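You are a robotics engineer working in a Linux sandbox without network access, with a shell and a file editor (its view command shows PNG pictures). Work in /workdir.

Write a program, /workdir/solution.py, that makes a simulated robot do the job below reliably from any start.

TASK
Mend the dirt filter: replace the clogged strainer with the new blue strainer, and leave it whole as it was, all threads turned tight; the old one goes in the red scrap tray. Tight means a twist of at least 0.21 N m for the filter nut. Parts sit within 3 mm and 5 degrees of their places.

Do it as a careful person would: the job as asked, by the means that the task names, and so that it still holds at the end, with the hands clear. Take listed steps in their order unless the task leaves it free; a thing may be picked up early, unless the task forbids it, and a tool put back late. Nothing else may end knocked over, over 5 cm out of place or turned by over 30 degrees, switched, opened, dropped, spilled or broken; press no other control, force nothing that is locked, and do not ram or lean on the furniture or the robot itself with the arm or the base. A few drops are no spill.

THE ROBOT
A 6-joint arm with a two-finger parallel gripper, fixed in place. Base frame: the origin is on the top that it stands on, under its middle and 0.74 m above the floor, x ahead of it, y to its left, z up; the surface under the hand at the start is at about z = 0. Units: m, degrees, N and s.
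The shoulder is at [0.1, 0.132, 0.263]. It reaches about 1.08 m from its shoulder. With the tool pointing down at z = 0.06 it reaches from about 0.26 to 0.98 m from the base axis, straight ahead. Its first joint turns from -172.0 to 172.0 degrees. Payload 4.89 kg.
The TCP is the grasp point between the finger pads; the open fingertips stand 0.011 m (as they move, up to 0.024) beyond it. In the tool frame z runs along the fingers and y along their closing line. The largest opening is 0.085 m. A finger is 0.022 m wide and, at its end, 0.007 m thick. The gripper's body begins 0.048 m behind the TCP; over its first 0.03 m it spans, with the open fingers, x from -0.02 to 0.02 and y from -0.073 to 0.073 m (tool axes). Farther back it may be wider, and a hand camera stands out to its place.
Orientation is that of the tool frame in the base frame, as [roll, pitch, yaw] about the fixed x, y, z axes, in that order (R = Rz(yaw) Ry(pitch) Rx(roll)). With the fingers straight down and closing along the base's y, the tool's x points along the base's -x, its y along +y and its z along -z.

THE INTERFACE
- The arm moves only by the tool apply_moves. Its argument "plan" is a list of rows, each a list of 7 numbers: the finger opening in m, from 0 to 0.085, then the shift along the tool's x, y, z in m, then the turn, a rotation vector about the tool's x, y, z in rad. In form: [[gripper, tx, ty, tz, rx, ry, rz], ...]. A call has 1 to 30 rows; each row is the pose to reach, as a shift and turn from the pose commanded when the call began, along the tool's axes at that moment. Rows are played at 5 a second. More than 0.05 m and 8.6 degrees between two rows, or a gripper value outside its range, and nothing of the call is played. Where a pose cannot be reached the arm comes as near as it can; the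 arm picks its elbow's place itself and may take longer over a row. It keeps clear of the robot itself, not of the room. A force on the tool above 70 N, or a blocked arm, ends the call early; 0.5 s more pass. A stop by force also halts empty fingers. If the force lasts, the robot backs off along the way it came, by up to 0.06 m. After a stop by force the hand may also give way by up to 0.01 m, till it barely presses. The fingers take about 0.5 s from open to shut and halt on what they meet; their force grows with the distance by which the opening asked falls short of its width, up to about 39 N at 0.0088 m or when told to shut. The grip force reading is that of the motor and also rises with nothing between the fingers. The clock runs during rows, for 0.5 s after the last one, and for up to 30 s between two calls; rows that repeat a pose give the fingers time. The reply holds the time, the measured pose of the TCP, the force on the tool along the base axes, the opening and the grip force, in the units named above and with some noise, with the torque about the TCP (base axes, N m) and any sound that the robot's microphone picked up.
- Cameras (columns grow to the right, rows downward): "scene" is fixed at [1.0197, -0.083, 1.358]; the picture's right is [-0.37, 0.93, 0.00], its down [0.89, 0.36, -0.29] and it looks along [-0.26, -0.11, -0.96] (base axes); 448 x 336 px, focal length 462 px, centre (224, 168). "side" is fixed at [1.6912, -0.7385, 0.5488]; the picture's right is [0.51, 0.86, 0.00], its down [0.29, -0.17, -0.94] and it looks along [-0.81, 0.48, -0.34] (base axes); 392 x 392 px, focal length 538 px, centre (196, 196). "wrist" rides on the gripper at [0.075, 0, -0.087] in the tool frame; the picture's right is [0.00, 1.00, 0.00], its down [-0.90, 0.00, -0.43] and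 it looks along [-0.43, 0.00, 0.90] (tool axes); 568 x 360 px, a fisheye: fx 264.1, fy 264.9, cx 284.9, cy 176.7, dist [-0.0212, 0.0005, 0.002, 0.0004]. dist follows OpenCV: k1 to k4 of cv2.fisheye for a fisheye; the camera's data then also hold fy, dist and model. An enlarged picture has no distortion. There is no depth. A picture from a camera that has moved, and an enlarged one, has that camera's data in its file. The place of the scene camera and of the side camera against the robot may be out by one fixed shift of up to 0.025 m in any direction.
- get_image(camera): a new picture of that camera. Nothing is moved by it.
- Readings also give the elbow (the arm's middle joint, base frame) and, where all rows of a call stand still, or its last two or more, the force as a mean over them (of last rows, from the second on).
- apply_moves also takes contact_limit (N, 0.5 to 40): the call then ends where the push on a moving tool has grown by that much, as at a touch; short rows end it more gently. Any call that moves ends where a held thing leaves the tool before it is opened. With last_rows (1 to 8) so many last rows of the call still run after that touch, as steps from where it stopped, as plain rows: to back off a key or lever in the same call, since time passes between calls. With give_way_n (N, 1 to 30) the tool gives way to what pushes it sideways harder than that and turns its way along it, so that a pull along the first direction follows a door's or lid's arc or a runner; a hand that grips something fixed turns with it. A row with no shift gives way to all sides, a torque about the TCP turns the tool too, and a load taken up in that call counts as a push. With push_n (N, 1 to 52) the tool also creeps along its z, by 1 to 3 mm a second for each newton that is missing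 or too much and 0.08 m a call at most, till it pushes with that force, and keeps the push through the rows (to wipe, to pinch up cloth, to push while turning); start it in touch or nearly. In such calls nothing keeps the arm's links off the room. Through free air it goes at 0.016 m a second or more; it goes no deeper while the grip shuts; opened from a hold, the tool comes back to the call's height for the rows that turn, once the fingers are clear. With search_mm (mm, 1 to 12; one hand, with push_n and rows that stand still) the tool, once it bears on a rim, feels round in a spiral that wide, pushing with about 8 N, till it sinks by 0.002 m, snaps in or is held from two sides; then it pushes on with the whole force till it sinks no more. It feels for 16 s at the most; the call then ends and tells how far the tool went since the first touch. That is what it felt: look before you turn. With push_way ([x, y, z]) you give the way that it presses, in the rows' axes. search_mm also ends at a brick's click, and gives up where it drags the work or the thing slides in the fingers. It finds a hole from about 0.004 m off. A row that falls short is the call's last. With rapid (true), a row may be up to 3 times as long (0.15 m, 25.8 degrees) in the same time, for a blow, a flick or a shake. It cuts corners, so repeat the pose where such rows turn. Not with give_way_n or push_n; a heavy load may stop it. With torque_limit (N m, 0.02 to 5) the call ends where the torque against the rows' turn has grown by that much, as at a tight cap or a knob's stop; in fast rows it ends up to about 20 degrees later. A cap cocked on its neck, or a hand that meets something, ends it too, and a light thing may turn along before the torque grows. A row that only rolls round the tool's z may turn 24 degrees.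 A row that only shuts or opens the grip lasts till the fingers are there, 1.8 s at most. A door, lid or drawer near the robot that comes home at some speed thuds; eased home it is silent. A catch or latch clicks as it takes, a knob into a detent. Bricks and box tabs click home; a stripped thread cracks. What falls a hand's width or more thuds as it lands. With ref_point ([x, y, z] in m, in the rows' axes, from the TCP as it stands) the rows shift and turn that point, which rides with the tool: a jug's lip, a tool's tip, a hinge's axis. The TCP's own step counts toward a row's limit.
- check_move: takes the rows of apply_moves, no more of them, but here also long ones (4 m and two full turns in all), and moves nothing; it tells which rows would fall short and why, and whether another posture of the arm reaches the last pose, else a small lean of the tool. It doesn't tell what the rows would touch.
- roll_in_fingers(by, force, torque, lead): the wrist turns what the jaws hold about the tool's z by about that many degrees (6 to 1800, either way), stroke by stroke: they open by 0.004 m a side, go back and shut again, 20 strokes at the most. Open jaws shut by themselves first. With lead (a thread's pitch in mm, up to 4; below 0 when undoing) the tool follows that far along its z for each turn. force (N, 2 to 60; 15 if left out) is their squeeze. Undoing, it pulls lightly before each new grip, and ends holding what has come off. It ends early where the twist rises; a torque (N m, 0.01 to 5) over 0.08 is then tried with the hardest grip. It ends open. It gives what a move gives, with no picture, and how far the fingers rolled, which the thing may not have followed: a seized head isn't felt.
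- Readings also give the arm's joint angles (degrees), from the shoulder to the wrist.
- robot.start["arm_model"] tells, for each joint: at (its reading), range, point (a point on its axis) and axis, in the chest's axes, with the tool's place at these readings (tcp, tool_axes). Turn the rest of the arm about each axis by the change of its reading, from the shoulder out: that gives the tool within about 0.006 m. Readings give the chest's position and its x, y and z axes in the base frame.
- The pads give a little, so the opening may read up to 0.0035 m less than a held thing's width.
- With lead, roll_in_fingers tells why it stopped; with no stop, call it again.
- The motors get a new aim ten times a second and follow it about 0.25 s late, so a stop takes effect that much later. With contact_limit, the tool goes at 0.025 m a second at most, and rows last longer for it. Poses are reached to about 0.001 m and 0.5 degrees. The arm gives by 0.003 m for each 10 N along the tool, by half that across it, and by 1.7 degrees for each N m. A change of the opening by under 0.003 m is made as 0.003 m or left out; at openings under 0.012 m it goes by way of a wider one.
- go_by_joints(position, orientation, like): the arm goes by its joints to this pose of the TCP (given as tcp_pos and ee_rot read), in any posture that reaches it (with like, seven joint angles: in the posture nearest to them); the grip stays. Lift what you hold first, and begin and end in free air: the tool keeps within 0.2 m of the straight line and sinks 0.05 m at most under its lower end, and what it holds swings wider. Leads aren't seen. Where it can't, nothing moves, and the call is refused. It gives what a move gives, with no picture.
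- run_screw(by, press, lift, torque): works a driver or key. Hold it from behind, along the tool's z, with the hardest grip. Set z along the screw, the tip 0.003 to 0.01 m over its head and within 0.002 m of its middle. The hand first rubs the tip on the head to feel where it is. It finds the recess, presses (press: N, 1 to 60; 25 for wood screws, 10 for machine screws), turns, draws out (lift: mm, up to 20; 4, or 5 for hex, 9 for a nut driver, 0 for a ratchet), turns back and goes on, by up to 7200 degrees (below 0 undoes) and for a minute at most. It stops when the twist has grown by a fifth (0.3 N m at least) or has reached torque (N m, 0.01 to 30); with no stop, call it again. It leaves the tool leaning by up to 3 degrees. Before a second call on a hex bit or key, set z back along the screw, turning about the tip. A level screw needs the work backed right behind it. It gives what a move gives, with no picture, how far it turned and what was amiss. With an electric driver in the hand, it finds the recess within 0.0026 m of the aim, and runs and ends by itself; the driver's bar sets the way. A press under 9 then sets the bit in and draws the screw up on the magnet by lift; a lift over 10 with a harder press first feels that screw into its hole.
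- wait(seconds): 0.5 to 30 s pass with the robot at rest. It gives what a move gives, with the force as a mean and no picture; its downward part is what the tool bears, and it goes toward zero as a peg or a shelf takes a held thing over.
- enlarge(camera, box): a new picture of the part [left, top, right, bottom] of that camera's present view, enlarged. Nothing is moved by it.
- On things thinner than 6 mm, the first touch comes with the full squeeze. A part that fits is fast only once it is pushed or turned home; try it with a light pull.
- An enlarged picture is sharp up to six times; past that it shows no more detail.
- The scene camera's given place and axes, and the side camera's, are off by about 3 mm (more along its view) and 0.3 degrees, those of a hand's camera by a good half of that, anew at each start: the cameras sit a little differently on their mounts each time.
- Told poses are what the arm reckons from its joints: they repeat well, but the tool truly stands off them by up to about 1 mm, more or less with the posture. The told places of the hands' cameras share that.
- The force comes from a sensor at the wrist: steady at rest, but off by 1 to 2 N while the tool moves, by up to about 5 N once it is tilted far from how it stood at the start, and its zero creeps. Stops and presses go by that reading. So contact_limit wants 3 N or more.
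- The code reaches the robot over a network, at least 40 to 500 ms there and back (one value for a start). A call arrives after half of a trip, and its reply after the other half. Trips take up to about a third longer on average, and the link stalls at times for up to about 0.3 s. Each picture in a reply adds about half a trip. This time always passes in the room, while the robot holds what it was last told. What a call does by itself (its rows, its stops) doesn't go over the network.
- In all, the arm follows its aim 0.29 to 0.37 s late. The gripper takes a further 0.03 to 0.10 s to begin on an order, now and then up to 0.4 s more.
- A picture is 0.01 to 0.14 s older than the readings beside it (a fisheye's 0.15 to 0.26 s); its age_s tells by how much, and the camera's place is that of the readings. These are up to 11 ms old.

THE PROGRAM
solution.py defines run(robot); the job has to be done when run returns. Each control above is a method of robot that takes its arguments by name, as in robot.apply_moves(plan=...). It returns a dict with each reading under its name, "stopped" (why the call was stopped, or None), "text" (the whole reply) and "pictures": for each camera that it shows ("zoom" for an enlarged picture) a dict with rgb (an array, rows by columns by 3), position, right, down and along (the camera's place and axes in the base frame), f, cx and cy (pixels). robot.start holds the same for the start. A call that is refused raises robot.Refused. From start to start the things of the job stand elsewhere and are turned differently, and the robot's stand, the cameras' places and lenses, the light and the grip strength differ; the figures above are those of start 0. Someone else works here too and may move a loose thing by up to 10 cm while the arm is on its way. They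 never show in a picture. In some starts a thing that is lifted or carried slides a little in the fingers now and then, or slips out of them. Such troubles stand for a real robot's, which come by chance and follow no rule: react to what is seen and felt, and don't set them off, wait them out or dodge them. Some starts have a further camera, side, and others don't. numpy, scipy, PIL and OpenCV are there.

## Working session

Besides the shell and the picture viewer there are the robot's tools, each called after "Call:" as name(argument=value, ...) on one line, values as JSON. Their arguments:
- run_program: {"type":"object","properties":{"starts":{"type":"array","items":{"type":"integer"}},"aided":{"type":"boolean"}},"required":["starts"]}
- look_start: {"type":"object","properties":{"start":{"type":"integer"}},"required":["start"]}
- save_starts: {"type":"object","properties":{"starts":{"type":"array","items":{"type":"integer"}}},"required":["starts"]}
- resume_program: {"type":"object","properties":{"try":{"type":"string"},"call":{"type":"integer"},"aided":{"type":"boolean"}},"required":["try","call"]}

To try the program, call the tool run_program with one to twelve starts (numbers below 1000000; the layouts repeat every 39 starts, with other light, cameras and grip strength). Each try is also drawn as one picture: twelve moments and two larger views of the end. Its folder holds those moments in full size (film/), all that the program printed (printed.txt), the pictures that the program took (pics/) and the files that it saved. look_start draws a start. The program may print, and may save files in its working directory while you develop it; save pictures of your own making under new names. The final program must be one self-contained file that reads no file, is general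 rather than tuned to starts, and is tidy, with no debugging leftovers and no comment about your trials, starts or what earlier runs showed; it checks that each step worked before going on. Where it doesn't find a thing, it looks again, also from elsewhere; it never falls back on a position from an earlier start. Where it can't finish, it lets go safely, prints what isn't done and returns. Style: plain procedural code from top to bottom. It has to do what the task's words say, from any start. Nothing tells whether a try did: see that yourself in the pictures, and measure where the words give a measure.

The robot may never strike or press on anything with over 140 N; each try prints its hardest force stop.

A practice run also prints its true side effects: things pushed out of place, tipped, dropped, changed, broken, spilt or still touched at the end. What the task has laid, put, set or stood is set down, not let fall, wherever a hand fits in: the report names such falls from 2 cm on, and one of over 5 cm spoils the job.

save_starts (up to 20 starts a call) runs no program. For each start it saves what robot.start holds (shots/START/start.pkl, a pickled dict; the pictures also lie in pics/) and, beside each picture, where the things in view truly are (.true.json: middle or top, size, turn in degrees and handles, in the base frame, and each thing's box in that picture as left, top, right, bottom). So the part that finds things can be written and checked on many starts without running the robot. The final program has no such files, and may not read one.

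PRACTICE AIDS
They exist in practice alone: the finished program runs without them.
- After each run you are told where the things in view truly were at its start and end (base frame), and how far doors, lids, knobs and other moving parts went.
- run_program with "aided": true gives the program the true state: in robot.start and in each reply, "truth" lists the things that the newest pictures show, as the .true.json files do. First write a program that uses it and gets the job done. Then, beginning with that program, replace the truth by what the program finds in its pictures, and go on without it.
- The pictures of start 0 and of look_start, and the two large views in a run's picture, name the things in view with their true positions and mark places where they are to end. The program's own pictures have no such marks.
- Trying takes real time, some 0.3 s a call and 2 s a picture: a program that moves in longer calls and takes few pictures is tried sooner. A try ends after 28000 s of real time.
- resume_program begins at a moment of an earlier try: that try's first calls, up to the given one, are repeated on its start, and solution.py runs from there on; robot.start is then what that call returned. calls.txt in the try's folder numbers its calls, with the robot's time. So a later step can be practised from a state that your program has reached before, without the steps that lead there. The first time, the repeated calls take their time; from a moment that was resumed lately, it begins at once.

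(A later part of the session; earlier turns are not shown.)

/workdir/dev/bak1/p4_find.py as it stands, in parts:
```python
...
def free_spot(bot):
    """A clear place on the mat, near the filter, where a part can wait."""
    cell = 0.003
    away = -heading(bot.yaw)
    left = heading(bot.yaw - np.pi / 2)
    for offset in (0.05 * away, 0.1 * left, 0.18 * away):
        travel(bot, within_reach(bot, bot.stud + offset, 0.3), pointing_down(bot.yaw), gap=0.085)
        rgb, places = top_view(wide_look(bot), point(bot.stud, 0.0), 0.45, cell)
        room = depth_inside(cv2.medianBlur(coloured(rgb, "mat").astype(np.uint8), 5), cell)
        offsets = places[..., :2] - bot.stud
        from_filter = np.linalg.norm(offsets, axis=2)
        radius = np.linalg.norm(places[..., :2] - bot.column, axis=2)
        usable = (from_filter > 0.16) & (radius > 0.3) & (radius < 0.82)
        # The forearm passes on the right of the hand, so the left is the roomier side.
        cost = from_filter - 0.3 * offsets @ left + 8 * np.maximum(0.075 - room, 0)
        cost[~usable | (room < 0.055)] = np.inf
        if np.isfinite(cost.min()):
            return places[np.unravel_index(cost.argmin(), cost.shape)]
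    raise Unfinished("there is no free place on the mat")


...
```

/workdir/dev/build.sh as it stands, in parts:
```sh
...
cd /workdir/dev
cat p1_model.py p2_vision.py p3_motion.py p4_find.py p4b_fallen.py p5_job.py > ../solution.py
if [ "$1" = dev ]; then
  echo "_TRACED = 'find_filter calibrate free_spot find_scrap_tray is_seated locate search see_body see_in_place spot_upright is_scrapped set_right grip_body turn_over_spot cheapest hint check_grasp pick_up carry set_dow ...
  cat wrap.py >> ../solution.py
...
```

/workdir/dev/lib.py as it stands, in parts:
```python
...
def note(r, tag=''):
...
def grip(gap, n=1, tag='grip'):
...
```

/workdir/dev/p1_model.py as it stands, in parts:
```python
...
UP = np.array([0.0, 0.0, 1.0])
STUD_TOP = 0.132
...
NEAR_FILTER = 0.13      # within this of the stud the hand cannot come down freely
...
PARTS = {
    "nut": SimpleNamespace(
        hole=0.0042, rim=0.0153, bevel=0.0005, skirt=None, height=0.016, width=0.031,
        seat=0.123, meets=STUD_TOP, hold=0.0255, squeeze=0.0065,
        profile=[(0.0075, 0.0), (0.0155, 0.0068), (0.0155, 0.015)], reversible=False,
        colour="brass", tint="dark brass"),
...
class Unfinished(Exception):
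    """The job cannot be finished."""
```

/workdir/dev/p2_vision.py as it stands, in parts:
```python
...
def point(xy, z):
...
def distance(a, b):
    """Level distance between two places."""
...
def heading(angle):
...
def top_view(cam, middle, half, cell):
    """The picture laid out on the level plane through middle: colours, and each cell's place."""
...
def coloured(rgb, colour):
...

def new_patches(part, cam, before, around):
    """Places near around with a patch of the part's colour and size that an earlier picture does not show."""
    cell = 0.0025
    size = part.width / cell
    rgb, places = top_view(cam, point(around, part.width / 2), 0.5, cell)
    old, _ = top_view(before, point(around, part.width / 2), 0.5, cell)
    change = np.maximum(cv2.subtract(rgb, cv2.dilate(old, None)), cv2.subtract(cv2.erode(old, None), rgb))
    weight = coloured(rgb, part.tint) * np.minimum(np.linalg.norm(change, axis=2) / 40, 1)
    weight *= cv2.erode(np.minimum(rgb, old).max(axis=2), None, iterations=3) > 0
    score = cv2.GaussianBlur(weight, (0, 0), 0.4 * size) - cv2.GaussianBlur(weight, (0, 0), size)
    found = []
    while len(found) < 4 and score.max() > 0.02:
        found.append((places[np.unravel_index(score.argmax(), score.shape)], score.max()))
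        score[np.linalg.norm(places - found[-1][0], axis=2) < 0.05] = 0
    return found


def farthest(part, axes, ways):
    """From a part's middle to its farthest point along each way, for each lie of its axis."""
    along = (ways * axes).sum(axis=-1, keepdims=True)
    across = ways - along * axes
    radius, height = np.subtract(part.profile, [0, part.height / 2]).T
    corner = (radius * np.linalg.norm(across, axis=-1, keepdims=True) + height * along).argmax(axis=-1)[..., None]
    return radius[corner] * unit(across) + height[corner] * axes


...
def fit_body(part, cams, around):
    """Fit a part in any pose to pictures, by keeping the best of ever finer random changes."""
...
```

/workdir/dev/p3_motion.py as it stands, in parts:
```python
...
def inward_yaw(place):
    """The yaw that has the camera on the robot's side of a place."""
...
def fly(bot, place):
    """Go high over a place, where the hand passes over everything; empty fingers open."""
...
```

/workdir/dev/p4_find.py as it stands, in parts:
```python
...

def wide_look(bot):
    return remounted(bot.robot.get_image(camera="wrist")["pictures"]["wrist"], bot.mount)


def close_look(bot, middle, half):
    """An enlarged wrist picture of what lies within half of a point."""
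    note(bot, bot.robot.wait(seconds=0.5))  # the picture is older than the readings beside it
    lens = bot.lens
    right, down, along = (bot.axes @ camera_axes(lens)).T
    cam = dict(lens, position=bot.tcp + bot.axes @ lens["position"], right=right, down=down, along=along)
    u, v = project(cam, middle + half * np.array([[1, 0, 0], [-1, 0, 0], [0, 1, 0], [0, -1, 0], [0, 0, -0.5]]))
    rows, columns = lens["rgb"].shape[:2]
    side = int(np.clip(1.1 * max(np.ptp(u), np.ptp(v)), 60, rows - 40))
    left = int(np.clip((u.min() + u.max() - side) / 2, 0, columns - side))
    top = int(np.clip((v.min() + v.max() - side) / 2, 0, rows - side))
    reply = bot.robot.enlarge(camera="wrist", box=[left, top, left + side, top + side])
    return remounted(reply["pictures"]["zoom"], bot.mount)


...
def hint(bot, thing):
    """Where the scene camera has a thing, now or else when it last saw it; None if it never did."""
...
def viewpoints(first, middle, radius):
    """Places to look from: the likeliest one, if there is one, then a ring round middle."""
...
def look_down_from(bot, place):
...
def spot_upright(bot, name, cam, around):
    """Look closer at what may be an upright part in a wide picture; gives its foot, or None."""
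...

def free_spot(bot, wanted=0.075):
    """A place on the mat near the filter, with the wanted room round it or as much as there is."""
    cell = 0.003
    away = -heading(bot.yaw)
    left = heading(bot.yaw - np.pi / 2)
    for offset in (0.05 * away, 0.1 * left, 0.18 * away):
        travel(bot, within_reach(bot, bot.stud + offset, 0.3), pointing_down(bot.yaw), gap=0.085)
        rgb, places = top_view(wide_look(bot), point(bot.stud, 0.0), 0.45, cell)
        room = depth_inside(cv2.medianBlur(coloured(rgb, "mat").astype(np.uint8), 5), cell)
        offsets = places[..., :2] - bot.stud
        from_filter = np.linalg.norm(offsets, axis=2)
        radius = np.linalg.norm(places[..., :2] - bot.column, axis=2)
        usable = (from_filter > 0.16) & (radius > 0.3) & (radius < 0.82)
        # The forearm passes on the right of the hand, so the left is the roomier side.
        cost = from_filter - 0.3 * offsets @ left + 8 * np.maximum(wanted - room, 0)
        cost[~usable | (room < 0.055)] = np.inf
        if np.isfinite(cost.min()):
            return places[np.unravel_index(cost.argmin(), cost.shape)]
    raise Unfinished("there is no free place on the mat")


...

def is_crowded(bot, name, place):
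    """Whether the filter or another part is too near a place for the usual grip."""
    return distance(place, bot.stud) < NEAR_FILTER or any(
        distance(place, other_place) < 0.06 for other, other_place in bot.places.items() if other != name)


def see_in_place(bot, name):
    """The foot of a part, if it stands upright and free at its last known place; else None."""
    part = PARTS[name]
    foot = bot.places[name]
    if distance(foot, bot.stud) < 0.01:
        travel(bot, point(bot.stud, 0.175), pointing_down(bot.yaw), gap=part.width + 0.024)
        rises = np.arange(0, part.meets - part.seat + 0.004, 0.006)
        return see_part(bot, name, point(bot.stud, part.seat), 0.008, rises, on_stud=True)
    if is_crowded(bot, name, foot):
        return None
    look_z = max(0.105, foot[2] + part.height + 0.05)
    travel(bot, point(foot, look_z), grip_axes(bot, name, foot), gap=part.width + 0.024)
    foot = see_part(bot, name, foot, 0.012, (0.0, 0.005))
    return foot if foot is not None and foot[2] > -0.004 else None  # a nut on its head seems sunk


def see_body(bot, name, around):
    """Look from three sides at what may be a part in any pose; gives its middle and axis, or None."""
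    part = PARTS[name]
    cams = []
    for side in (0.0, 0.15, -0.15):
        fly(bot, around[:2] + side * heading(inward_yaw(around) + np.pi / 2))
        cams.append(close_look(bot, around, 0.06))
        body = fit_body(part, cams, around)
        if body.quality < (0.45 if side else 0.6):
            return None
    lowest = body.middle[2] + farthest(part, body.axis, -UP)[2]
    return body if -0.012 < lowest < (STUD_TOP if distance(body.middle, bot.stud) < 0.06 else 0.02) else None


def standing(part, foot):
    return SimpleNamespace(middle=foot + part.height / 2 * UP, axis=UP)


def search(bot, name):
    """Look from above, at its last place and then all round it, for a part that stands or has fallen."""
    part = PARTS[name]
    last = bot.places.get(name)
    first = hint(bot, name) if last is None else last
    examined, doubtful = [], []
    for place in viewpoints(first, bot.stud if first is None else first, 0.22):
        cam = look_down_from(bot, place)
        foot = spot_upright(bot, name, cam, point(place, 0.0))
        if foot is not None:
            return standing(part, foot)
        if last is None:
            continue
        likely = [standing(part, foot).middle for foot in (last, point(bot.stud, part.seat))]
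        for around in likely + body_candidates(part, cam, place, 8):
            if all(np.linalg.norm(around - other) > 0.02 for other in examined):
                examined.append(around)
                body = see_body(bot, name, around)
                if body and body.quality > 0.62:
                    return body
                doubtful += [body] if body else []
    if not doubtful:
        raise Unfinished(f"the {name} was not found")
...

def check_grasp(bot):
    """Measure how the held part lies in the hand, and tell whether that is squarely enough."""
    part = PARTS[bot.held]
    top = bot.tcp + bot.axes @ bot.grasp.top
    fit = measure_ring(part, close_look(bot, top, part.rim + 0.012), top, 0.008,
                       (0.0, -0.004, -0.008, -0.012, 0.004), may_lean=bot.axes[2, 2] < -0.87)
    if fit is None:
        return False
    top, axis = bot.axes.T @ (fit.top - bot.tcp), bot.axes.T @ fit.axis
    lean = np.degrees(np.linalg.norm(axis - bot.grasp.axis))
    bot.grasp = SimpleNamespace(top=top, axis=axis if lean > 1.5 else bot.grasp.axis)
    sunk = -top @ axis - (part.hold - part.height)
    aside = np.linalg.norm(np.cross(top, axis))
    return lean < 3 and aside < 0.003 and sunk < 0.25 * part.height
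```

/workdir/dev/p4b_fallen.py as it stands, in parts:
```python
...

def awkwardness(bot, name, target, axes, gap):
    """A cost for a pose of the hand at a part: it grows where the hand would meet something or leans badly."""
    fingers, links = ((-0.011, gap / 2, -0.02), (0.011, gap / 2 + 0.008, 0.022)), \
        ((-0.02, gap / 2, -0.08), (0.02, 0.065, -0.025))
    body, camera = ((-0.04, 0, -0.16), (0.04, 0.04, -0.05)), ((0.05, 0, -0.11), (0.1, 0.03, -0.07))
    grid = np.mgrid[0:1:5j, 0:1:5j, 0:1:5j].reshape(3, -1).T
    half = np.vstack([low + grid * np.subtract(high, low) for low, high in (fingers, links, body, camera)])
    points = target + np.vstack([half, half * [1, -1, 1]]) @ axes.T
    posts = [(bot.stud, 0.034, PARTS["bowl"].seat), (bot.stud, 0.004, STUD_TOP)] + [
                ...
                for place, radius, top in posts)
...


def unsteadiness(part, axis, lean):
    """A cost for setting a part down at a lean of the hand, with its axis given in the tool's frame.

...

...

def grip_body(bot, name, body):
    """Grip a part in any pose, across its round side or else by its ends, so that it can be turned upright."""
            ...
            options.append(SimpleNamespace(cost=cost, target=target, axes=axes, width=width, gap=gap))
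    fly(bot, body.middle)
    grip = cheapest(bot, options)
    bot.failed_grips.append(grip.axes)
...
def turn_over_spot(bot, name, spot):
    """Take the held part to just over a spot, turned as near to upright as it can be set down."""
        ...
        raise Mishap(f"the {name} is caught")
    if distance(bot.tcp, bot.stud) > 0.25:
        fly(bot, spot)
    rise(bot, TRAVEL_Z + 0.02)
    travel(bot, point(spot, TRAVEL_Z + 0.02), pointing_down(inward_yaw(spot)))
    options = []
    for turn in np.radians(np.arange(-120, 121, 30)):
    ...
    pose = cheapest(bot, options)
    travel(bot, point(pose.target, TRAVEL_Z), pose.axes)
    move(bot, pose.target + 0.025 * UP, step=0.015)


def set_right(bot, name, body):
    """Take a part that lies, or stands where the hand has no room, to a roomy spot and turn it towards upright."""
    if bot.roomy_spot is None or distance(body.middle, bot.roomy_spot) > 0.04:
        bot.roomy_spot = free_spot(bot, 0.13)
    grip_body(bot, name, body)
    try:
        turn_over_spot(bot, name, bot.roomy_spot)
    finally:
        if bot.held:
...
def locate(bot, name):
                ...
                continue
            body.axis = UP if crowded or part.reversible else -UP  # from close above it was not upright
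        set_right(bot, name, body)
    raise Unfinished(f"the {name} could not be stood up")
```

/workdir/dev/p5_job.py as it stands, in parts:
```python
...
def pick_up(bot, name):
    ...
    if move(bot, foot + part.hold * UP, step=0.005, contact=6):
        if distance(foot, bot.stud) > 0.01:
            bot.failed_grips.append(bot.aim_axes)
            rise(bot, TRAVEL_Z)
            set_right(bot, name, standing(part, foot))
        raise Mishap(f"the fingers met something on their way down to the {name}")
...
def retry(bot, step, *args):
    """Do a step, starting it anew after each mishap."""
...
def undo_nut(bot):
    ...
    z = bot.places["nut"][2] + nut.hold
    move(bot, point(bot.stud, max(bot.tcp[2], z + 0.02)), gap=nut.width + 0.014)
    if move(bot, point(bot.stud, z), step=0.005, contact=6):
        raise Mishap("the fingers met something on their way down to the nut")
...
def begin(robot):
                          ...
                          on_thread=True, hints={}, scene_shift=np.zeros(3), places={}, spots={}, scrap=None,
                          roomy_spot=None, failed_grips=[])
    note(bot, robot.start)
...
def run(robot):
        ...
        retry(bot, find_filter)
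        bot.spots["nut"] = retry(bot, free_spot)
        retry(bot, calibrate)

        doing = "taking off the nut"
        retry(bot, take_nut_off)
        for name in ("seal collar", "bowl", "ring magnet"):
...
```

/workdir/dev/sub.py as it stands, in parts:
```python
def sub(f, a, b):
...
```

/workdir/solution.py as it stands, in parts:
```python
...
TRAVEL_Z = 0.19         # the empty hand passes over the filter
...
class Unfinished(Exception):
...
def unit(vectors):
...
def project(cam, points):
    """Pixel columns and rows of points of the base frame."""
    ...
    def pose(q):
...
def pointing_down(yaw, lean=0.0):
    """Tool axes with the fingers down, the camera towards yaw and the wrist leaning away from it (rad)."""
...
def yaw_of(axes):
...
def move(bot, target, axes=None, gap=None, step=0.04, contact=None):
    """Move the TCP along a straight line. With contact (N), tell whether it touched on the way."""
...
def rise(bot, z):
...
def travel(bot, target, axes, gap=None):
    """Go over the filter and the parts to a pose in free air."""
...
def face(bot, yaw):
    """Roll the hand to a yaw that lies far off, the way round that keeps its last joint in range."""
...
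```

```bash
cd /workdir && cat dev/wrap.py dev/sub.py dev/brief.py dev/x4.py; cat dev/t16.py dev/t18.py dev/drops.py
```

```text
# ================= development logging (not part of the final program)
import functools as _ft, pickle as _pk, traceback as _tb
np.set_printoptions(precision=4, suppress=True, linewidth=220)
_LOG = []; _REC = []; _REPLAY = None; _HOOKS = {}
def _say(s):
    _LOG.append(s)
def _pack(r):
    if isinstance(r, Exception): return ('refused', str(r))
    return dict(r, pictures={k: dict(c, rgb=cv2.imencode('.png', c['rgb'])[1]) for k, c in r.get('pictures', {}).items()})
def _unpack(r):
    return dict(r, pictures={k: dict(c, rgb=cv2.imdecode(c['rgb'], 1)) for k, c in r['pictures'].items()})
class _Proxy:
    def __init__(self, robot):
        self._r = robot; self.start = robot.start; self.Refused = robot.Refused; self.n = 0; self.truth = {}; self.old = []
        if _REPLAY:
            self.old = _pk.load(open(_REPLAY[0], 'rb'))[:_REPLAY[1] + 1]
            self.start = _unpack(self.old[0][1])
        _REC.append(('start', _pack(self.start)))
    def __getattr__(self, k):
        f = getattr(self._r, k)
        def call(**kw):
            if self.n + 1 < len(self.old):
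                name, r = self.old[self.n + 1]
                assert name == k, (self.n + 1, name, k)
                r = _unpack(r)
            else:
                try:
                    r = f(**kw)
                except self._r.Refused as e:
                    _say(f'REFUSED {k} {e}'); raise
            self.n += 1
            _REC.append((k, _pack(r)))
            if k == 'check_move':
                _say(f"  #{self.n} check {r['text']}")
            elif k in ('enlarge', 'get_image'):
                tr = [(t['name'], t.get('centre', t.get('top')), t.get('tilt')) for t in r.get('truth', [])]
                ch = [t for t in tr if self.truth.get(t[0]) != t]; self.truth.update({t[0]: t for t in tr})
                _say(f"  #{self.n} {k} {kw} {ch or ''}")
            else:
                ex = [l for l in r['text'].split('\n') if l.split(':')[0] not in ('time','tcp_pos','ee_rot','contact_force','torque','finger_gap','finger_force','joint angles','elbow','chest position','chest axes','mean force') and not l.startswith('joints allow')]
                if k != 'wait': _say(f"  #{self.n} t={r['time']} n={len(kw.get('plan', []))} p={r['tcp_pos']} r={r['ee_rot']} j7={r['joint angles'][-1]} F={r.get('mean force', r['contact_force'])} Tz={r['torque'][2]} g={r['finger_gap']} ff={r['finger_force']} {ex or ''}")
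            return r
        return call
def _trace(name):
    f = globals()[name]
    @_ft.wraps(f)
    def g(bot, *a, **k):
        args = [x.__name__ if callable(x) else x for x in a if isinstance(x, (str, np.ndarray, float)) or callable(x)]
        _say(f'> {name} {args}')
        try:
            r = f(bot, *a, **k)
        except Exception as e:
            _say(f'! {name}: {type(e).__name__} {e}'); raise
        extra = {'check_grasp': lambda: vars(bot.grasp), 'calibrate': lambda: (bot.mount*1000, bot.places['nut'])}.get(name, str)()
        if r is not None or extra: _say(f'< {name} {r} {extra}')
        return r
    globals()[name] = g
for _n in _TRACED:
    if _n in globals(): _trace(_n)
_mr = measure_ring
def measure_ring(*a, **k):
    r = _mr(*a, **k); _say(f'    ring {None if r is None else (r.top, np.round(np.degrees(r.axis[:2]),1), round(r.quality,2))}'); return r
_print = print
def print(*a):
    _say('PRINT ' + ' '.join(map(str, a))); _print(*a)
_run = run
def run(robot):
    try:
        _run(_Proxy(robot))
    except Exception:
        _say(_tb.format_exc()); raise
    finally:
        open('log.txt', 'w').write('\n'.join(_LOG) + '\n')
        _pk.dump(_REC, open('replies.pkl', 'wb'))
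def sub(f, a, b):
    s=open(f).read(); assert s.count(a)==1,(f,a,s.count(a))
    open(f,'w').write(s.replace(a,b))
import sys,re
L=open(sys.argv[1]+'/log.txt').read().split('\n'); t=0; none=0; out=[]
lo,hi=(float(sys.argv[2]),float(sys.argv[3])) if len(sys.argv)>2 else (0,1e9)
for i,l in enumerate(L):
    m=re.search(r' t=([\d.]+)',l)
    if m: t=float(m.group(1))
    if not lo<=t<=hi: continue
    if l.startswith('> see_body'): none+=1
    if re.match(r'(< see_body|< search|PRINT|> search|> set_right|! (grip|turn|carry)|< see_in_place|< spot_up)',l):
        l=re.sub(r'array|namespace|np.float64|\s\s+',' ',l); l=re.sub(r'(\d\.\d{3})\d+',r'\1',l)
        print(f'{i} t={t:.0f} [{none}]',l[:170]); none=0
_NAMES = {'nut': 'filter nut', 'bowl': 'filter bowl'}
def _run(robot):
    bot = begin(robot)
    rng = np.random.default_rng(int(abs(bot.tcp[0] * 1e4) + abs(bot.tcp[1] * 1e7)))
    retry(bot, find_filter)
    bot.spots['nut'] = retry(bot, free_spot)
    retry(bot, calibrate)
    def state(name):
        return robot.truth.get(_NAMES.get(name, name))
    def drop(name, start, way, reach):
        carry(bot, point(start, 0))
        gap = bot.gap; bot.held = None
        n = int(reach / 0.025) + 1
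        rows = [[gap, *bot.aim_axes.T @ point(way * reach * k / n, 0), 0, 0, 0] for k in range(1, n + 1)]
        rows += [[gap + 0.016, *bot.aim_axes.T @ point(way * (reach + 0.003 * k), 0), 0, 0, 0] for k in (1, 2, 3)]
        play(bot, rows)
    def topple(name, spot):
        carry(bot, spot)
        axes = pointing_down(inward_yaw(spot) + rng.uniform(0, 1.5), np.radians(60))
        travel(bot, point(spot, 0.2), axes)
        move(bot, point(spot, 0.085))
        bot.held = None
        set_jaws(bot, bot.gap + 0.022)
    for name in ('nut', 'seal collar', 'bowl', 'ring magnet', 'clogged strainer', 'blue strainer'):
        t0 = bot.reply['time']
        try:
            if name == 'nut':
                undo_nut(bot); move(bot, bot.aim + 0.012 * UP); face(bot, bot.yaw)
            else:
                bot.spots[name] = retry(bot, free_spot)
                retry(bot, pick_up, name)
            way = heading(bot.yaw + rng.uniform(-3.0, 0.2))
            mode = rng.random() < 0.4
            if mode:
                topple(name, bot.spots[name])
            else:
                drop(name, bot.stud, way, rng.choice([0.008, 0.015, 0.03, 0.06, 0.08, 0.1]))
            bot.places[name] = point(bot.tcp, 0.0)
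            back_off(bot)
            t0 = bot.reply['time']
            wide_look(bot)
            print('==', name, 'toppled' if mode else 'dropped', state(name))
            retry(bot, transfer, name, put_aside)
            print('   recovered', state(name), round(bot.reply['time'] - t0), 's')
        except (Mishap, Unfinished) as e:
            print('   FAILED', name, e, state(name), round(bot.reply['time'] - t0), 's'); give_up(bot)
import sys,time; sys.path.insert(0,'/workdir/dev')
from drops import *
exec(open('/workdir/dev/p1_model.py').read()+open('/workdir/dev/p2_vision.py').read())
A=load(); first={}
for e in A: first.setdefault(e['run'],e)
for e in sorted(A,key=lambda e:e['name']):
    part=PARTS[e['name']]; cam=e['views'][0][1]; ref=first[e['run']]
    if ref is e:
        rec=pickle.load(open(f"/workdir/runs/014_start{e['run']}/replies.pkl",'rb')) if __import__('os').path.exists(f"/workdir/runs/014_start{e['run']}/replies.pkl") else None
        if rec is None: continue
        w=[r['pictures']['wrist'] for k,r in rec if k=='get_image' and 'wrist' in r['pictures']]
        before=w[1]; before=dict(before,rgb=cv2.imdecode(before['rgb'],1))
    else: before=ref['views'][0][1]
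    cs=new_patches(part,cam,before,e['stud'])
    line=f"{e['name']:17s}{e['run']} "
    if e['truth'] and e['truth']['centre'][2]>-0.01:
        c=np.array(e['truth']['centre']); sight=c-cam['position']; ap=cam['position']+sight*(cam['position'][2]-part.width/2)/-sight[2]
        u,v=project(cam,c); line+=f"tilt {e['truth']['tilt']:4d} uv {u:4.0f} {v:4.0f} "
    else: ap=np.array([9,9,9]); line+='      none             '
    print(line,' '.join(f"{'*' if distance(p,ap)<0.025 else 's' if distance(p,e['stud'])<0.05 else ' '}{s:.2f}" for p,s in cs))
import sys,glob,pickle,os; sys.path.insert(0,'/workdir/dev')
exec(open('/workdir/dev/p1_model.py').read()+open('/workdir/dev/p2_vision.py').read())
out=[]
for f in sorted(glob.glob('/workdir/runs/01[0-4]_*/replies.pkl')):
    rec=pickle.load(open(f,'rb'))
    T={t['name']:t for k,r in rec[:12][::-1] if isinstance(r,dict) for t in r.get('truth',[])}
    w=[r['pictures']['wrist'] for k,r in rec if k=='get_image' and 'wrist' in r['pictures']]
    if not w or 'dirt filter leaflet' not in T or 'filter head' not in T: continue
    cam=dict(w[0],rgb=cv2.imdecode(w[0]['rgb'],1))
    out.append((f.split('/')[-2],cam,T['dirt filter leaflet'],np.array(T['filter head']['centre'][:2])))
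pickle.dump(out,open('/workdir/dev/wides.pkl','wb'))
for run,cam,L,stud in out:
    rgb,places=top_view(cam,point(stud,0),0.45,0.004)
    n=heading(np.radians(L['yaw'])+np.pi/2); n*=np.sign(n@(np.array(L['centre'][:2])-stud))
    d=(places[...,:2]-L['centre'][:2])@n+0.0965; a=(places[...,:2]-L['centre'][:2])@heading(np.radians(L['yaw']))
    hsv=cv2.cvtColor(rgb.astype(np.float32)/255,cv2.COLOR_RGB2HSV)
    leaf=(d>0.01)&(d<0.15)&(abs(a)<0.2)&(rgb.max(2)>0); bench=(d<-0.005)&(d>-0.025)&(abs(a)<0.2)&(rgb.max(2)>0)&~coloured(rgb,'mat')
    print(run,'foot',round(float((np.array(L['centre'][:2])-stud)@n-0.0965),3),'along',round(float((stud-L['centre'][:2])@heading(np.radians(L['yaw']))),2),'leaf',np.median(rgb[leaf],0),'bench',np.median(rgb[bench],0))
import pickle,glob,numpy as np
def load():
    out=[]
    for f in sorted(glob.glob('/workdir/runs/014_start*/drops.pkl')):
        for e in pickle.load(open(f,'rb')):
            e['run']=f.split('/')[-2][9:]; out.append(e)
    return out
```

```bash
cd /workdir
cd dev && python3 - <<'E'
from sub import sub
s=open('p2_vision.py').read()
a=s.index('def new_patches'); b=s.index('def farthest')
s=s[:a]+'''def new_patches(part, cam, before):
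    """Places where a thing of the part's size and tint has turned up since an earlier picture."""
    cell = 0.0025
    size = part.width / cell
    middle = point(cam["position"] + 0.3 * cam["along"], part.width / 2)
    rgb, places = top_view(cam, middle, 0.55, cell)
    old, _ = top_view(before, middle, 0.55, cell)
    shared = cv2.erode(np.minimum(rgb, old).max(axis=2), None, iterations=3) > 0
    old = old * np.float32(np.median(rgb[shared] / np.maximum(old[shared], 1), axis=0))  # the exposure may differ
    change = np.maximum(rgb - cv2.dilate(old, None), cv2.erode(old, None) - rgb).clip(0)
    new = shared * np.minimum(np.linalg.norm(change, axis=2) / 40, 1)
    patch, tinted = (cv2.GaussianBlur(mask, (0, 0), 0.4 * size) for mask in (new, new * coloured(rgb, part.tint)))
    score = (patch - cv2.GaussianBlur(new, (0, 0), size)) * np.minimum(3 * tinted / (patch + 0.01), 1)
    found = []
    while len(found) < 5 and score.max() > 0.02:
        found.append((places[np.unravel_index(score.argmax(), score.shape)], score.max()))
        score[np.linalg.norm(places - found[-1][0], axis=2) < 0.05] = 0
    return found


'''+s[b:]
open('p2_vision.py','w').write(s)
sub('t16.py',"new_patches(part,cam,before,e['stud'])","new_patches(part,cam,before)")
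E
time python3 t16.py
```

```text
blue strainer    40       none               0.33  0.32  0.27  0.21  0.17
blue strainer    42 tilt   90 uv  208   50  *0.41  0.09  0.08  0.04  0.03
blue strainer    43 tilt   90 uv  296   35  *0.48  0.38  0.30  0.22  0.11
blue strainer    44       none               0.21  0.15  0.09  0.07  0.04
blue strainer    46 tilt   90 uv  237   17  *0.51  0.23 s0.05  0.03
blue strainer    49       none               0.48  0.38  0.25  0.23  0.02
blue strainer    53 tilt    0 uv  297   50  *0.47  0.15  0.12  0.09  0.04
blue strainer    54 tilt   90 uv  152   66   0.38  0.37  0.32  0.17  0.15
blue strainer    55 tilt   90 uv  180   24  *0.46  0.07
blue strainer    56 tilt   90 uv  232   23  *0.54  0.16 s0.07
blue strainer    57 tilt    0 uv  268   31  *0.50  0.43  0.19  0.11  0.04
bowl             40 tilt  180 uv  392  203  *0.52  0.35 s0.26  0.11  0.10
bowl             42 tilt   22 uv  288  130  *0.35  0.28  0.07  0.06 s0.04
bowl             43 tilt   90 uv  294  223  *0.55 s0.28  0.23  0.21  0.20
bowl             44       none               0.49  0.32  0.32  0.31  0.19
bowl             46 tilt   14 uv  288  128  *0.33  0.21  0.18  0.16  0.15
bowl             49       none               0.51  0.36  0.36 s0.16  0.13
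bowl             51 tilt   90 uv  463  151   0.52  0.41  0.26  0.19 s0.18
bowl             53 tilt   54 uv  311  130  *0.52 s0.42  0.18  0.18  0.15
bowl             54 tilt   12 uv  341   93  *0.50 s0.24 s0.16  0.15  0.11
bowl             55 tilt   88 uv  505   99   0.50 *0.41  0.21 s0.18  0.16
bowl             56       none              s0.24  0.16  0.08  0.06  0.05
bowl             57 tilt   90 uv  148   92  *0.48  0.35  0.31  0.21 s0.18
clogged strainer 40       none               0.38  0.32  0.15  0.13 s0.12
clogged strainer 43 tilt  180 uv  295   -3   0.35  0.20  0.15 s0.15  0.14
clogged strainer 44       none               0.53  0.38  0.28  0.23 s0.22
clogged strainer 49       none               0.41  0.30 s0.20  0.15  0.13
clogged strainer 51 tilt   94 uv  332   86  *0.44  0.42  0.35  0.28  0.26
clogged strainer 54 tilt   90 uv  328 -135   0.37  0.20 s0.16  0.12  0.09
clogged strainer 55       none               0.33  0.32  0.27  0.23 s0.09
clogged strainer 56 tilt    0 uv  291  123  *0.44  0.15  0.14  0.13  0.12
clogged strainer 57 tilt    0 uv  370   82  *0.50  0.32  0.30 s0.22  0.15
nut              40 tilt  180 uv  370    2   0.45  0.41 s0.38  0.36  0.30
nut              43 tilt  157 uv  323   87  *0.37  0.33  0.30  0.28  0.28
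nut              44       none               0.48  0.42  0.41 s0.41  0.32
nut              49 tilt   90 uv  464  147  *0.48  0.45 s0.40  0.40  0.39
nut              51 tilt    0 uv  342   97  *0.46 s0.42  0.32  0.32  0.31
nut              54 tilt   90 uv  396  148  *0.51  0.42 s0.33  0.32  0.31
nut              55 tilt   90 uv  473   37  *0.46  0.43  0.42 s0.34  0.31
nut              56 tilt    0 uv  209  -10   0.41 s0.41  0.31  0.31  0.28
nut              57 tilt    0 uv  345  113  *0.48  0.39  0.33  0.32  0.32
ring magnet      40       none               0.51
ring magnet      43 tilt  180 uv  377  -37   0.27  0.11  0.07
ring magnet      44       none               0.53  0.04  0.03
ring magnet      49       none               0.50
ring magnet      51 tilt    0 uv  384  161  *0.53
ring magnet      54 tilt  180 uv  317   79  *0.43
ring magnet      55 tilt    0 uv  171    8  *0.47  0.02
ring magnet      56       none               0.14  0.12  0.05
ring magnet      57 tilt  180 uv  351  133  *0.49
seal collar      40 tilt  180 uv  317  162  *0.51
seal collar      42 tilt    0 uv  376  227  *0.10
seal collar      43       none              
seal collar      44       none               0.43
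seal collar      46 tilt  180 uv  296  146  *0.42
seal collar      49       none              
seal collar      51 tilt  180 uv  356  241  *0.53
seal collar      53 tilt    0 uv  451  113  *0.55
seal collar      54 tilt   90 uv  412   99  *0.50
seal collar      55       none               0.04
seal collar      56 tilt    0 uv  329  135  *0.51
seal collar      57 tilt    0 uv  361  124  *0.49
real	0m4.385s
user	0m3.780s
sys	0m0.883s
```

```bash
cd /workdir/dev && python3 - <<'E'
from sub import sub
sub('p2_vision.py','''    while len(found) < 5 and score.max() > 0.02:
        found.append((places[np.unravel_index(score.argmax(), score.shape)], score.max()))
        score[np.linalg.norm(places - found[-1][0], axis=2) < 0.05] = 0
''','''    while score.max() > 0.08:
        found.append(places[np.unravel_index(score.argmax(), score.shape)])
        score[np.linalg.norm(places - found[-1], axis=2) < 0.05] = 0
''')
sub('p4_find.py','''def wide_look(bot):
    return''','''def wide_look(bot):
    note(bot, bot.robot.wait(seconds=0.5))  # the picture is older than the readings beside it
    return''')
sub('p4_find.py','''    note(bot, bot.robot.wait(seconds=0.5))  # the picture is older than the readings beside it
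    lens''','''    note(bot, bot.robot.wait(seconds=0.5))
    lens''')
sub('p4_find.py','''def free_spot(bot, wanted=0.075):
    """A place on the mat near the filter, with the wanted room round it or as much as there is."""''','''def survey(bot):
    """Take pictures of the bench as it is, against which a part that goes astray will show."""
    inward, left = heading(bot.yaw), heading(bot.yaw - np.pi / 2)
    places = [bot.stud + offset for offset in (0.2 * -inward, 0.15 * left, 0.12 * inward)]
    return [(place, look_down_from(bot, place)) for place in places]


def free_spot(bot):
    """A place on the mat near the filter, with room round it."""''')
sub('p4_find.py','np.maximum(wanted - room, 0)','np.maximum(0.075 - room, 0)')
sub('p4_find.py','''def is_crowded(bot, name, place):
    """Whether the filter or another part is too near a place for the usual grip."""
    return distance(place, bot.stud) < NEAR_FILTER or any(
        distance(place, other_place) < 0.06 for other, other_place in bot.places.items() if other != name)
''','''def is_on_stud(bot, place):
    return distance(place, bot.stud) < 0.01


def nearest_other(bot, name, place):
    """How far a place is from the nearest of the other parts."""
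    return min(distance(place, other_place) for other, other_place in bot.places.items() if other != name)


def is_crowded(bot, name, place):
    """Whether the filter or another part is too near a place for the usual grip."""
    return not is_on_stud(bot, place) and (distance(place, bot.stud) < NEAR_FILTER
                                           or nearest_other(bot, name, place) < 0.06)
''')
sub('p4_find.py','''    if distance(foot, bot.stud) < 0.01:
        travel''','''    if is_on_stud(bot, foot):
        travel''')
s=open('p4_find.py').read()
a=s.index('def see_body'); b=s.index('def check_grasp')
s=s[:a]+'''def see_body(bot, name, around):
    """Look from three sides at what may be a part in any pose; gives its middle and axis, or None."""
    part = PARTS[name]
    cams = []
    for side in (0.0, 0.15, -0.15):
        fly(bot, around[:2] + side * heading(inward_yaw(around) + np.pi / 2))
        cams.append(close_look(bot, around, 0.06))
        body = fit_body(part, cams, around)
        if body.quality < (0.45 if part.height > 0.04 else 0.55) + (0.0 if side else 0.1):
            return None
    lowest = body.middle[2] + farthest(part, body.axis, -UP)[2]
    from_stud = distance(body.middle, bot.stud)
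    if from_stud < 0.06 and name == "nut":  # the brass of the filter head can pass for the nut
        return body if part.seat - 0.015 < lowest < STUD_TOP + 0.005 or abs(lowest) < 0.006 else None
    return body if -0.012 < lowest < (STUD_TOP + 0.005 if from_stud < 0.08 else 0.02) else None


def standing(part, foot):
    return SimpleNamespace(middle=foot + part.height / 2 * UP, axis=UP)


def likely_places(bot, name):
    """Where a part may have got to: what is new since the survey, one picture after another, and the stud."""
    part = PARTS[name]
    for place, before in bot.survey[::-1]:
        patches = new_patches(part, look_down_from(bot, place), before)
        yield from [patch for patch in patches if nearest_other(bot, name, patch) > 0.025][:3]
    yield standing(part, point(bot.stud, part.seat)).middle


def search(bot, name):
    """Look from above for a part that stands or has fallen; gives its middle and axis."""
    last = bot.places.get(name)
    if last is not None:
        for _ in range(2):  # it may still be rolling the first time
            examined = []
            for around in likely_places(bot, name):
                if all(np.linalg.norm(around - other) > 0.02 for other in examined):
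                    examined.append(around)
                    body = see_body(bot, name, around)
                    if body:
                        return body
    first = hint(bot, name) if last is None else last
    for place in viewpoints(first, bot.stud if first is None else first, 0.22):
        foot = spot_upright(bot, name, look_down_from(bot, place), point(place, 0.0))
        if foot is not None:
            return standing(PARTS[name], foot)
    raise Unfinished(f"the {name} was not found")


'''+s[b:]
open('p4_find.py','w').write(s)
E
cat t15.py; python3 t15.py | head -70
```

```text
import sys,time; sys.path.insert(0,'/workdir/dev')
from drops import *
exec(open('/workdir/dev/p1_model.py').read()+open('/workdir/dev/p2_vision.py').read())
D=[e for e in load() if e['truth'] and e['truth']['centre'][2]>-0.01]
for e in sorted(D,key=lambda e:e['name']):
    part=PARTS[e['name']]; z=[c for k,c in e['views'] if k=='zoom']; c=np.array(e['truth']['centre'])
    cam=[c for k,c in e['views'] if k=='wide'][-1]
    around=cam['position']+0.075*-np.append(heading(e['yaw']),0)
    cs=body_candidates(part,cam,around,8)
    sight=c-cam['position']; ap=cam['position']+sight*(cam['position'][2]-part.width/2)/-sight[2]
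    d=[distance(p,ap) for p in cs]; k=int(np.argmin(d))
    t0=time.process_time(); start=cs[k] if d[k]<0.03 and c[2]<0.06 else c+0.008
    b1=fit_body(part,z[:1],start); b=fit_body(part,z,start)
    print(f"{e['name']:17s}{e['run']} tilt {e['truth']['tilt']:4d} off {distance(ap,around):.2f} rank {k if d[k]<0.03 else -1}/{len(cs)} | 1 view {b1.quality:.2f} | 3 views {np.round((b.middle-c)*1000)} {np.degrees(np.arccos(b.axis[2])):4.0f} {b.quality:.2f}  {time.process_time()-t0:.1f}s")Traceback (most recent call last):
  File "/workdir/dev/t15.py", line 9, in <module>
    cs=body_candidates(part,cam,around,8)
       ^^^^^^^^^^^^^^^
NameError: name 'body_candidates' is not defined. Did you mean: 'ring_candidates'?
```

```bash
cd /workdir && for r in 41 45 47 48; do python3 dev/brief.py runs/015_start$r | grep -E "> search|< search" | sed -E 's/middle=//; s/axis=//' | cut -c1-150 | awk '/> search/{n=$0; sub(/.*search/,"",n); next} {sub(/.*< search/,""); print n, $0}' | grep quality; done | sort | cut -c1-130
```

```text
 ['blue strainer']   ( ([ 0.606, -0.077, 0.014]),  ([-0.979, -0.079, -0.187]), quality=0.570) 
 ['blue strainer']   ( ([ 0.607, -0.079, 0.018 ]),  ([-0.942, -0.316, -0.103]), quality=0.555) 
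 ['blue strainer']   ( ([ 0.607, -0.079, 0.018]),  ([-0.956, -0.287, -0.052]), quality=0.563) 
 ['blue strainer']   ( ([ 0.607, -0.079, 0.018]),  ([0.939, 0.315, 0.132]), quality=0.540) 
 ['blue strainer']   ( ([ 0.608, -0.079, 0.015]),  ([-0.976, -0.214 , 0.012]), quality=0.595) 
 ['blue strainer']   ( ([ 0.609, -0.065, 0.016 ]),  ([-0.488, 0.872, -0.022]), quality=0.795) 
 ['blue strainer']   ( ([ 0.665, -0.214, 0.017]),  ([-0.542, -0.839 , 0.041]), quality=0.804) 
 ['blue strainer']   ( ([ 0.724, -0.120, 0.016]),  ([-0.969, 0.244, -0.016]), quality=0.787) 
 ['blue strainer']   ( ([ 0.769 , -0.115 , 0.017]),  ([-0.143 , -0.988, -0.050]), quality=0.824) 
 ['blue strainer']   ( ([ 0.776, -0.123, 0.017]),  ([0.146, 0.988, 0.027]), quality=0.811) 
 ['blue strainer']   ( ([ 0.785, -0.131, 0.017]),  ([0.143, 0.989, 0.026 ]), quality=0.823) 
 ['blue strainer']   ( ([ 0.880, -0.111, 0.018]),  ([-0.123, -0.992 , 0.023]), quality=0.807) 
 ['blue strainer']   ( ([ 0.931 , -0.138, 0.016]),  ([-0.953, 0.301, 0.002]), quality=0.839) 
 ['blue strainer']   ( ([0.610, 0.007, 0.074]),  ([0.016, 0.016 , 0.999]), quality=0.750) 
 ['bowl']   ( ([ 0.535, -0.003, 0.024]),  ([-0.786, -0.550, -0.281]), quality=0.492) 
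 ['bowl']   ( ([ 0.661, -0.048, 0.025]),  ([0.518, 0.854, 0.023]), quality=0.522) 
 ['bowl']   ( ([ 0.760, -0.037, 0.030]),  ([ 0.272, 0.960, -0.060]), quality=0.485) 
 ['bowl']   ( ([0.454, 0.468, 0.026]),  ([-0.870, -0.487, -0.069]), quality=0.630) 
 ['clogged strainer']   ( ([ 0.572, -0.013, 0.055]),  ([-0.901, 0.334, 0.273]), quality=0.511) 
 ['clogged strainer']   ( ([ 0.572, -0.013, 0.056]),  ([ 0.896, -0.153, 0.415]), quality=0.541) 
 ['clogged strainer']   ( ([ 0.572, -0.013, 0.056]),  ([ 0.956, -0.221, -0.190]), quality=0.526) 
 ['clogged strainer']   ( ([ 0.572, -0.013, 0.056]),  ([-0.959, 0.200, -0.197]), quality=0.591) 
 ['clogged strainer']   ( ([ 0.572, -0.014 , 0.056]),  ([-0.931, 0.183, -0.314]), quality=0.568) 
 ['clogged strainer']   ( ([ 0.573, -0.010, 0.026]),  ([0.968, 0.001, 0.248]), quality=0.552) 
 ['clogged strainer']   ( ([ 0.573, -0.010, 0.027]),  ([0.973, 0.012, 0.227]), quality=0.553) 
 ['clogged strainer']   ( ([ 0.575 , -0.012 , 0.023]),  ([-0.962, -0.046, -0.268]), quality=0.567) 
 ['clogged strainer']   ( ([ 0.591, -0.251, 0.016]),  ([-0.701, -0.712, 0.026]), quality=0.773) 
 ['clogged strainer']   ( ([ 0.694, -0.149, 0.017 ]),  ([ 0.701, 0.712, -0.000]), quality=0.647) 
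 ['clogged strainer']   ( ([0.596 , 0.122, 0.016]),  ([-0.968 , -0.251 , 0.005]), quality=0.557) 
 ['nut']   ( ([ 0.584, -0.002, 0.029]),  ([0.969, 0.089, 0.227]), quality=0.761) 
 ['nut']   ( ([ 0.765, -0.080, 0.014]),  ([ 0.791, -0.605, 0.080]), quality=0.880) 
 ['nut']   ( ([0.577, 0.023 , 0.040]),  ([-0.954, -0.270, -0.125]), quality=0.757) 
 ['nut']   ( ([0.577, 0.023 , 0.040]),  ([-0.964, -0.252, -0.079]), quality=0.771) 
 ['nut']   ( ([0.577, 0.023, 0.035]),  ([-0.915, -0.339, -0.215]), quality=0.724) 
 ['nut']   ( ([0.577, 0.023, 0.039]),  ([-0.961, -0.271, -0.051]), quality=0.748) 
 ['nut']   ( ([0.577, 0.023, 0.041]),  ([-0.965 , -0.250, -0.077 ]), quality=0.747) 
 ['nut']   ( ([0.578, 0.023 , 0.04 ]),  ([-0.961, -0.261 , -0.087]), quality=0.754) 
 ['nut']   ( ([0.578, 0.024, 0.037]),  ([-0.947, -0.280, -0.150]), quality=0.745) 
 ['nut']   ( ([0.774, 0.056, 0.008]),  ([ 0.179, -0.313, -0.932]), quality=0.915) 
 ['nut']   ( ([0.776 , 0.055, 0.009 ]),  ([-0.428, 0.192, -0.882]), quality=0.894) 
 ['ring magnet']   ( ([ 0.864, -0.317, 0.028]),  ([ 0.806, -0.512, 0.293]), quality=0.657) 
 ['ring magnet']   ( ([ 0.871, -0.323 , 0.027]),  ([ 0.783, -0.541, 0.303]), quality=0.621) 
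 ['ring magnet']   ( ([ 0.876 , -0.327, 0.026]),  ([-0.769, 0.578, -0.271]), quality=0.639) 
 ['ring magnet']   ( ([ 0.882 , -0.333, 0.026]),  ([-0.744, 0.595, -0.301]), quality=0.632) 
 ['ring magnet']   ( ([ 0.886, -0.332, 0.026]),  ([ 0.755, -0.598, 0.267]), quality=0.633) 
 ['ring magnet']   ( ([ 0.886, -0.337, 0.026]),  ([ 0.708, -0.637, 0.303]), quality=0.634) 
 ['ring magnet']   ( ([ 0.888 , -0.337, 0.026]),  ([ 0.749, -0.603, 0.274 ]), quality=0.624) 
 ['ring magnet']   ( ([ 0.889, -0.330, 0.026]),  ([ 0.722, -0.630, 0.283]), quality=0.642) 
 ['seal collar']   ( ([0.694, 0.026, 0.011]),  ([ 0.598, 0.800, -0.023 ]), quality=0.826) 
```

```bash
cd /workdir/dev && python3 - <<'E'
from sub import sub
sub('p4_find.py','''    from_stud = distance(body.middle, bot.stud)
    if from_stud < 0.06 and name == "nut":  # the brass of the filter head can pass for the nut
        return body if part.seat - 0.015 < lowest < STUD_TOP + 0.005 or abs(lowest) < 0.006 else None
    return body if -0.012 < lowest < (STUD_TOP + 0.005 if from_stud < 0.08 else 0.02) else None
''','''    if distance(body.middle, bot.stud) < 0.06:  # the filter head itself can pass for a part
        return body if lowest > part.seat - 0.008 or abs(lowest) < 0.004 or body.quality > 0.8 else None
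    return body if -0.012 < lowest < 0.02 else None
''')
sub('p4_find.py','''        if body.quality < (0.45 if part.height > 0.04 else 0.55) + (0.0 if side else 0.1):''',
 '''        if body.quality < (0.45 if part.height > 0.04 else 0.6) + (0.0 if side else 0.08):''')
s=open('p4b_fallen.py').read()
a=s.index('def awkwardness'); b=s.index('def unsteadiness')
s=s[:a]+'''def in_the_clear(bot, points, place):
    """The share of the points that a survey picture shows against the mat, or against ground like that at place."""
    clear = np.zeros(len(points), bool)
    for _, cam in bot.survey:
        pixels = np.float32(project(cam, np.vstack([point(place, 0.0), points])[None]))
        rgb = cv2.remap(cam["rgb"], *pixels, cv2.INTER_LINEAR)
        ground, behind = rgb[0, 0].astype(float), rgb[0, 1:]
        clear |= coloured(rgb, "mat")[0, 1:] | (np.abs(behind - ground).max(axis=1) < 0.2 * ground.max() - 8)
    return clear.mean()


def has_room(bot, name, place):
    """Whether the hand can lean every way at a place."""
    ring = np.array([point(place[:2] + 0.08 * heading(k * np.pi / 12), 0.0) for k in range(24)])
    return (distance(place, bot.stud) > 0.15 and nearest_other(bot, name, place) > 0.08
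            and 0.35 < distance(place, bot.column) < 0.75 and in_the_clear(bot, ring, place) > 0.9)


def hand_points(target, axes, gap):
    """Points all over the fingers, their links, the gripper's body and the camera."""
    boxes = [((-0.011, gap / 2, -0.02), (0.011, gap / 2 + 0.008, 0.022)),
             ((-0.02, gap / 2, -0.08), (0.02, 0.065, -0.025)),
             ((-0.04, 0, -0.16), (0.04, 0.04, -0.05)),
             ((0.05, 0, -0.11), (0.1, 0.03, -0.07))]
    grid = np.mgrid[0:1:5j, 0:1:5j, 0:1:5j].reshape(3, -1).T
    half = np.vstack([low + grid * np.subtract(high, low) for low, high in boxes])
    return target + np.vstack([half, half * [1, -1, 1]]) @ axes.T


def wrist_points(target, axes):
    """The middles of the wrist's joints; the forearm comes from the robot on the hand's right."""
    right = point(heading(inward_yaw(target) + np.pi / 2), 0.0)
    return target + np.cumsum([-0.242 * axes[:, 2], 0.1 * unit(np.cross(axes[:, 2], right)), 0.127 * right], axis=0)


def awkwardness(bot, name, target, axes, gap):
    """A cost for a pose of the hand at a part: it grows where the hand would meet something or leans badly."""
    posts = [(bot.stud, 0.034, PARTS["bowl"].seat), (bot.stud, 0.004, STUD_TOP)] + [
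        (place, PARTS[other].width / 2, place[2] + PARTS[other].height)
        for other, place in bot.places.items() if other != name]
    depth = max(
        margin + np.minimum(radius - np.linalg.norm(points[:, :2] - place[:2], axis=1), top - points[:, 2]).max()
        for points, margin in ((hand_points(target, axes, gap), 0.006), (wrist_points(target, axes), 0.07))
        for place, radius, top in posts)
    wrist = -axes[:2, 2]  # it leans best outward and to the left, away from the forearm
    lean, amiss = np.linalg.norm(wrist), 1 - unit(wrist) @ heading(inward_yaw(target) - 0.75 * np.pi)
    turn = 1 - np.cos(yaw_of(axes) - yaw_of(bot.aim_axes))
    return (300 * max(depth, 0) + 0.1 * lean * (1 + amiss) + 10 * max(lean - 0.55, 0) * max(amiss - 0.3, 0)
            + 0.1 * turn)


'''+s[b:]
open('p4b_fallen.py','w').write(s)
sub('p4b_fallen.py','def grip_body(bot, name, body):','def grip_body(bot, name, body, roomy):')
sub('p4b_fallen.py','''    part = PARTS[name]
    options = []
    for turn in np.radians(np.arange(0, 360, 30''','''    part = PARTS[name]
    fly(bot, body.middle)
    options = []
    for turn in np.radians(np.arange(0, 360, 30''')
sub('p4b_fallen.py','''< 0.4))
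''','''< 0.4))
            if not roomy:
                points = hand_points(target, axes, gap)
                cost += sum(weight * (1 - in_the_clear(bot, points[points[:, 2] < target[2] + z], body.middle))
                            for z, weight in ((0.01, 8), (0.1, 4)))
''')
sub('p4b_fallen.py','''    fly(bot, body.middle)
    grip =''','''    grip =''')
sub('p4b_fallen.py','''    if distance(bot.tcp, bot.stud) > 0.25:
        fly(bot, spot)
    rise(bot, TRAVEL_Z + 0.02)
    travel(bot, point(spot, TRAVEL_Z + 0.02), pointing_down(inward_yaw(spot)))
''','''    if distance(bot.tcp, spot) > 0.03:
        if distance(bot.tcp, bot.hints.get("mat", bot.stud)) > 0.35:
            fly(bot, spot)
        travel(bot, point(spot, 0.1), pointing_down(inward_yaw(spot)))
''')
sub('p4b_fallen.py','''    travel(bot, point(pose.target, TRAVEL_Z), pose.axes)
    move(bot, pose.target + 0.025 * UP, step=0.015)
''','''    face(bot, yaw_of(pose.axes))
    move(bot, pose.target + 0.03 * UP, pose.axes, step=0.015)
''')
sub('p4b_fallen.py','''    """Take a part that lies, or stands where the hand has no room, to a roomy spot and turn it towards upright."""
    if bot.roomy_spot is None or distance(body.middle, bot.roomy_spot) > 0.04:
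        bot.roomy_spot = free_spot(bot, 0.13)
    grip_body(bot, name, body)
    try:
        turn_over_spot(bot, name, bot.roomy_spot)
''','''    """Turn a part towards upright: where it is, if that place is roomy, and else on a free spot."""
    spot = point(body.middle, 0.0) if roomy else free_spot(bot)
    grip_body(bot, name, body, roomy)
    try:
        turn_over_spot(bot, name, spot)
''')
sub('p4b_fallen.py','def set_right(bot, name, body):','def set_right(bot, name, body, roomy):')
sub('p4b_fallen.py','''            body.axis = UP if crowded or part.reversible else -UP  # from close above it was not upright
        set_right(bot, name, body)
''','''            on_its_head = not (crowded or part.reversible or is_on_stud(bot, body.middle))
            body.axis = -UP if on_its_head else UP  # from close above it was not upright
        set_right(bot, name, body, has_room(bot, name, body.middle))
''')
sub('p5_job.py','''        if distance(foot, bot.stud) > 0.01:''','''        if not is_on_stud(bot, foot):''')
sub('p5_job.py','set_right(bot, name, standing(part, foot))','set_right(bot, name, standing(part, foot), False)')
sub('p5_job.py','roomy_spot=None','survey=[]')
sub('p5_job.py','''        bot.spots["nut"] = retry(bot, free_spot)
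        retry(bot, calibrate)

        doing = "taking off the nut"
''','''        retry(bot, calibrate)
        bot.survey = retry(bot, survey)

        doing = "taking off the nut"
        bot.spots["nut"] = retry(bot, free_spot)
''')
sub('p5_job.py','''    move(bot, point(bot.stud, max(bot.tcp[2], z + 0.02)), gap=nut.width + 0.014)
''','''    travel(bot, point(bot.stud, z + 0.025), pointing_down(yaw_of(bot.aim_axes)), gap=nut.width + 0.014)
''')
E
sed -i 's/ cheapest hint/ cheapest has_room hint/' build.sh; ./build.sh; awk 'length>120{print FILENAME": "FNR}' ../solution.py
```

```text
1290 ../solution.py
```

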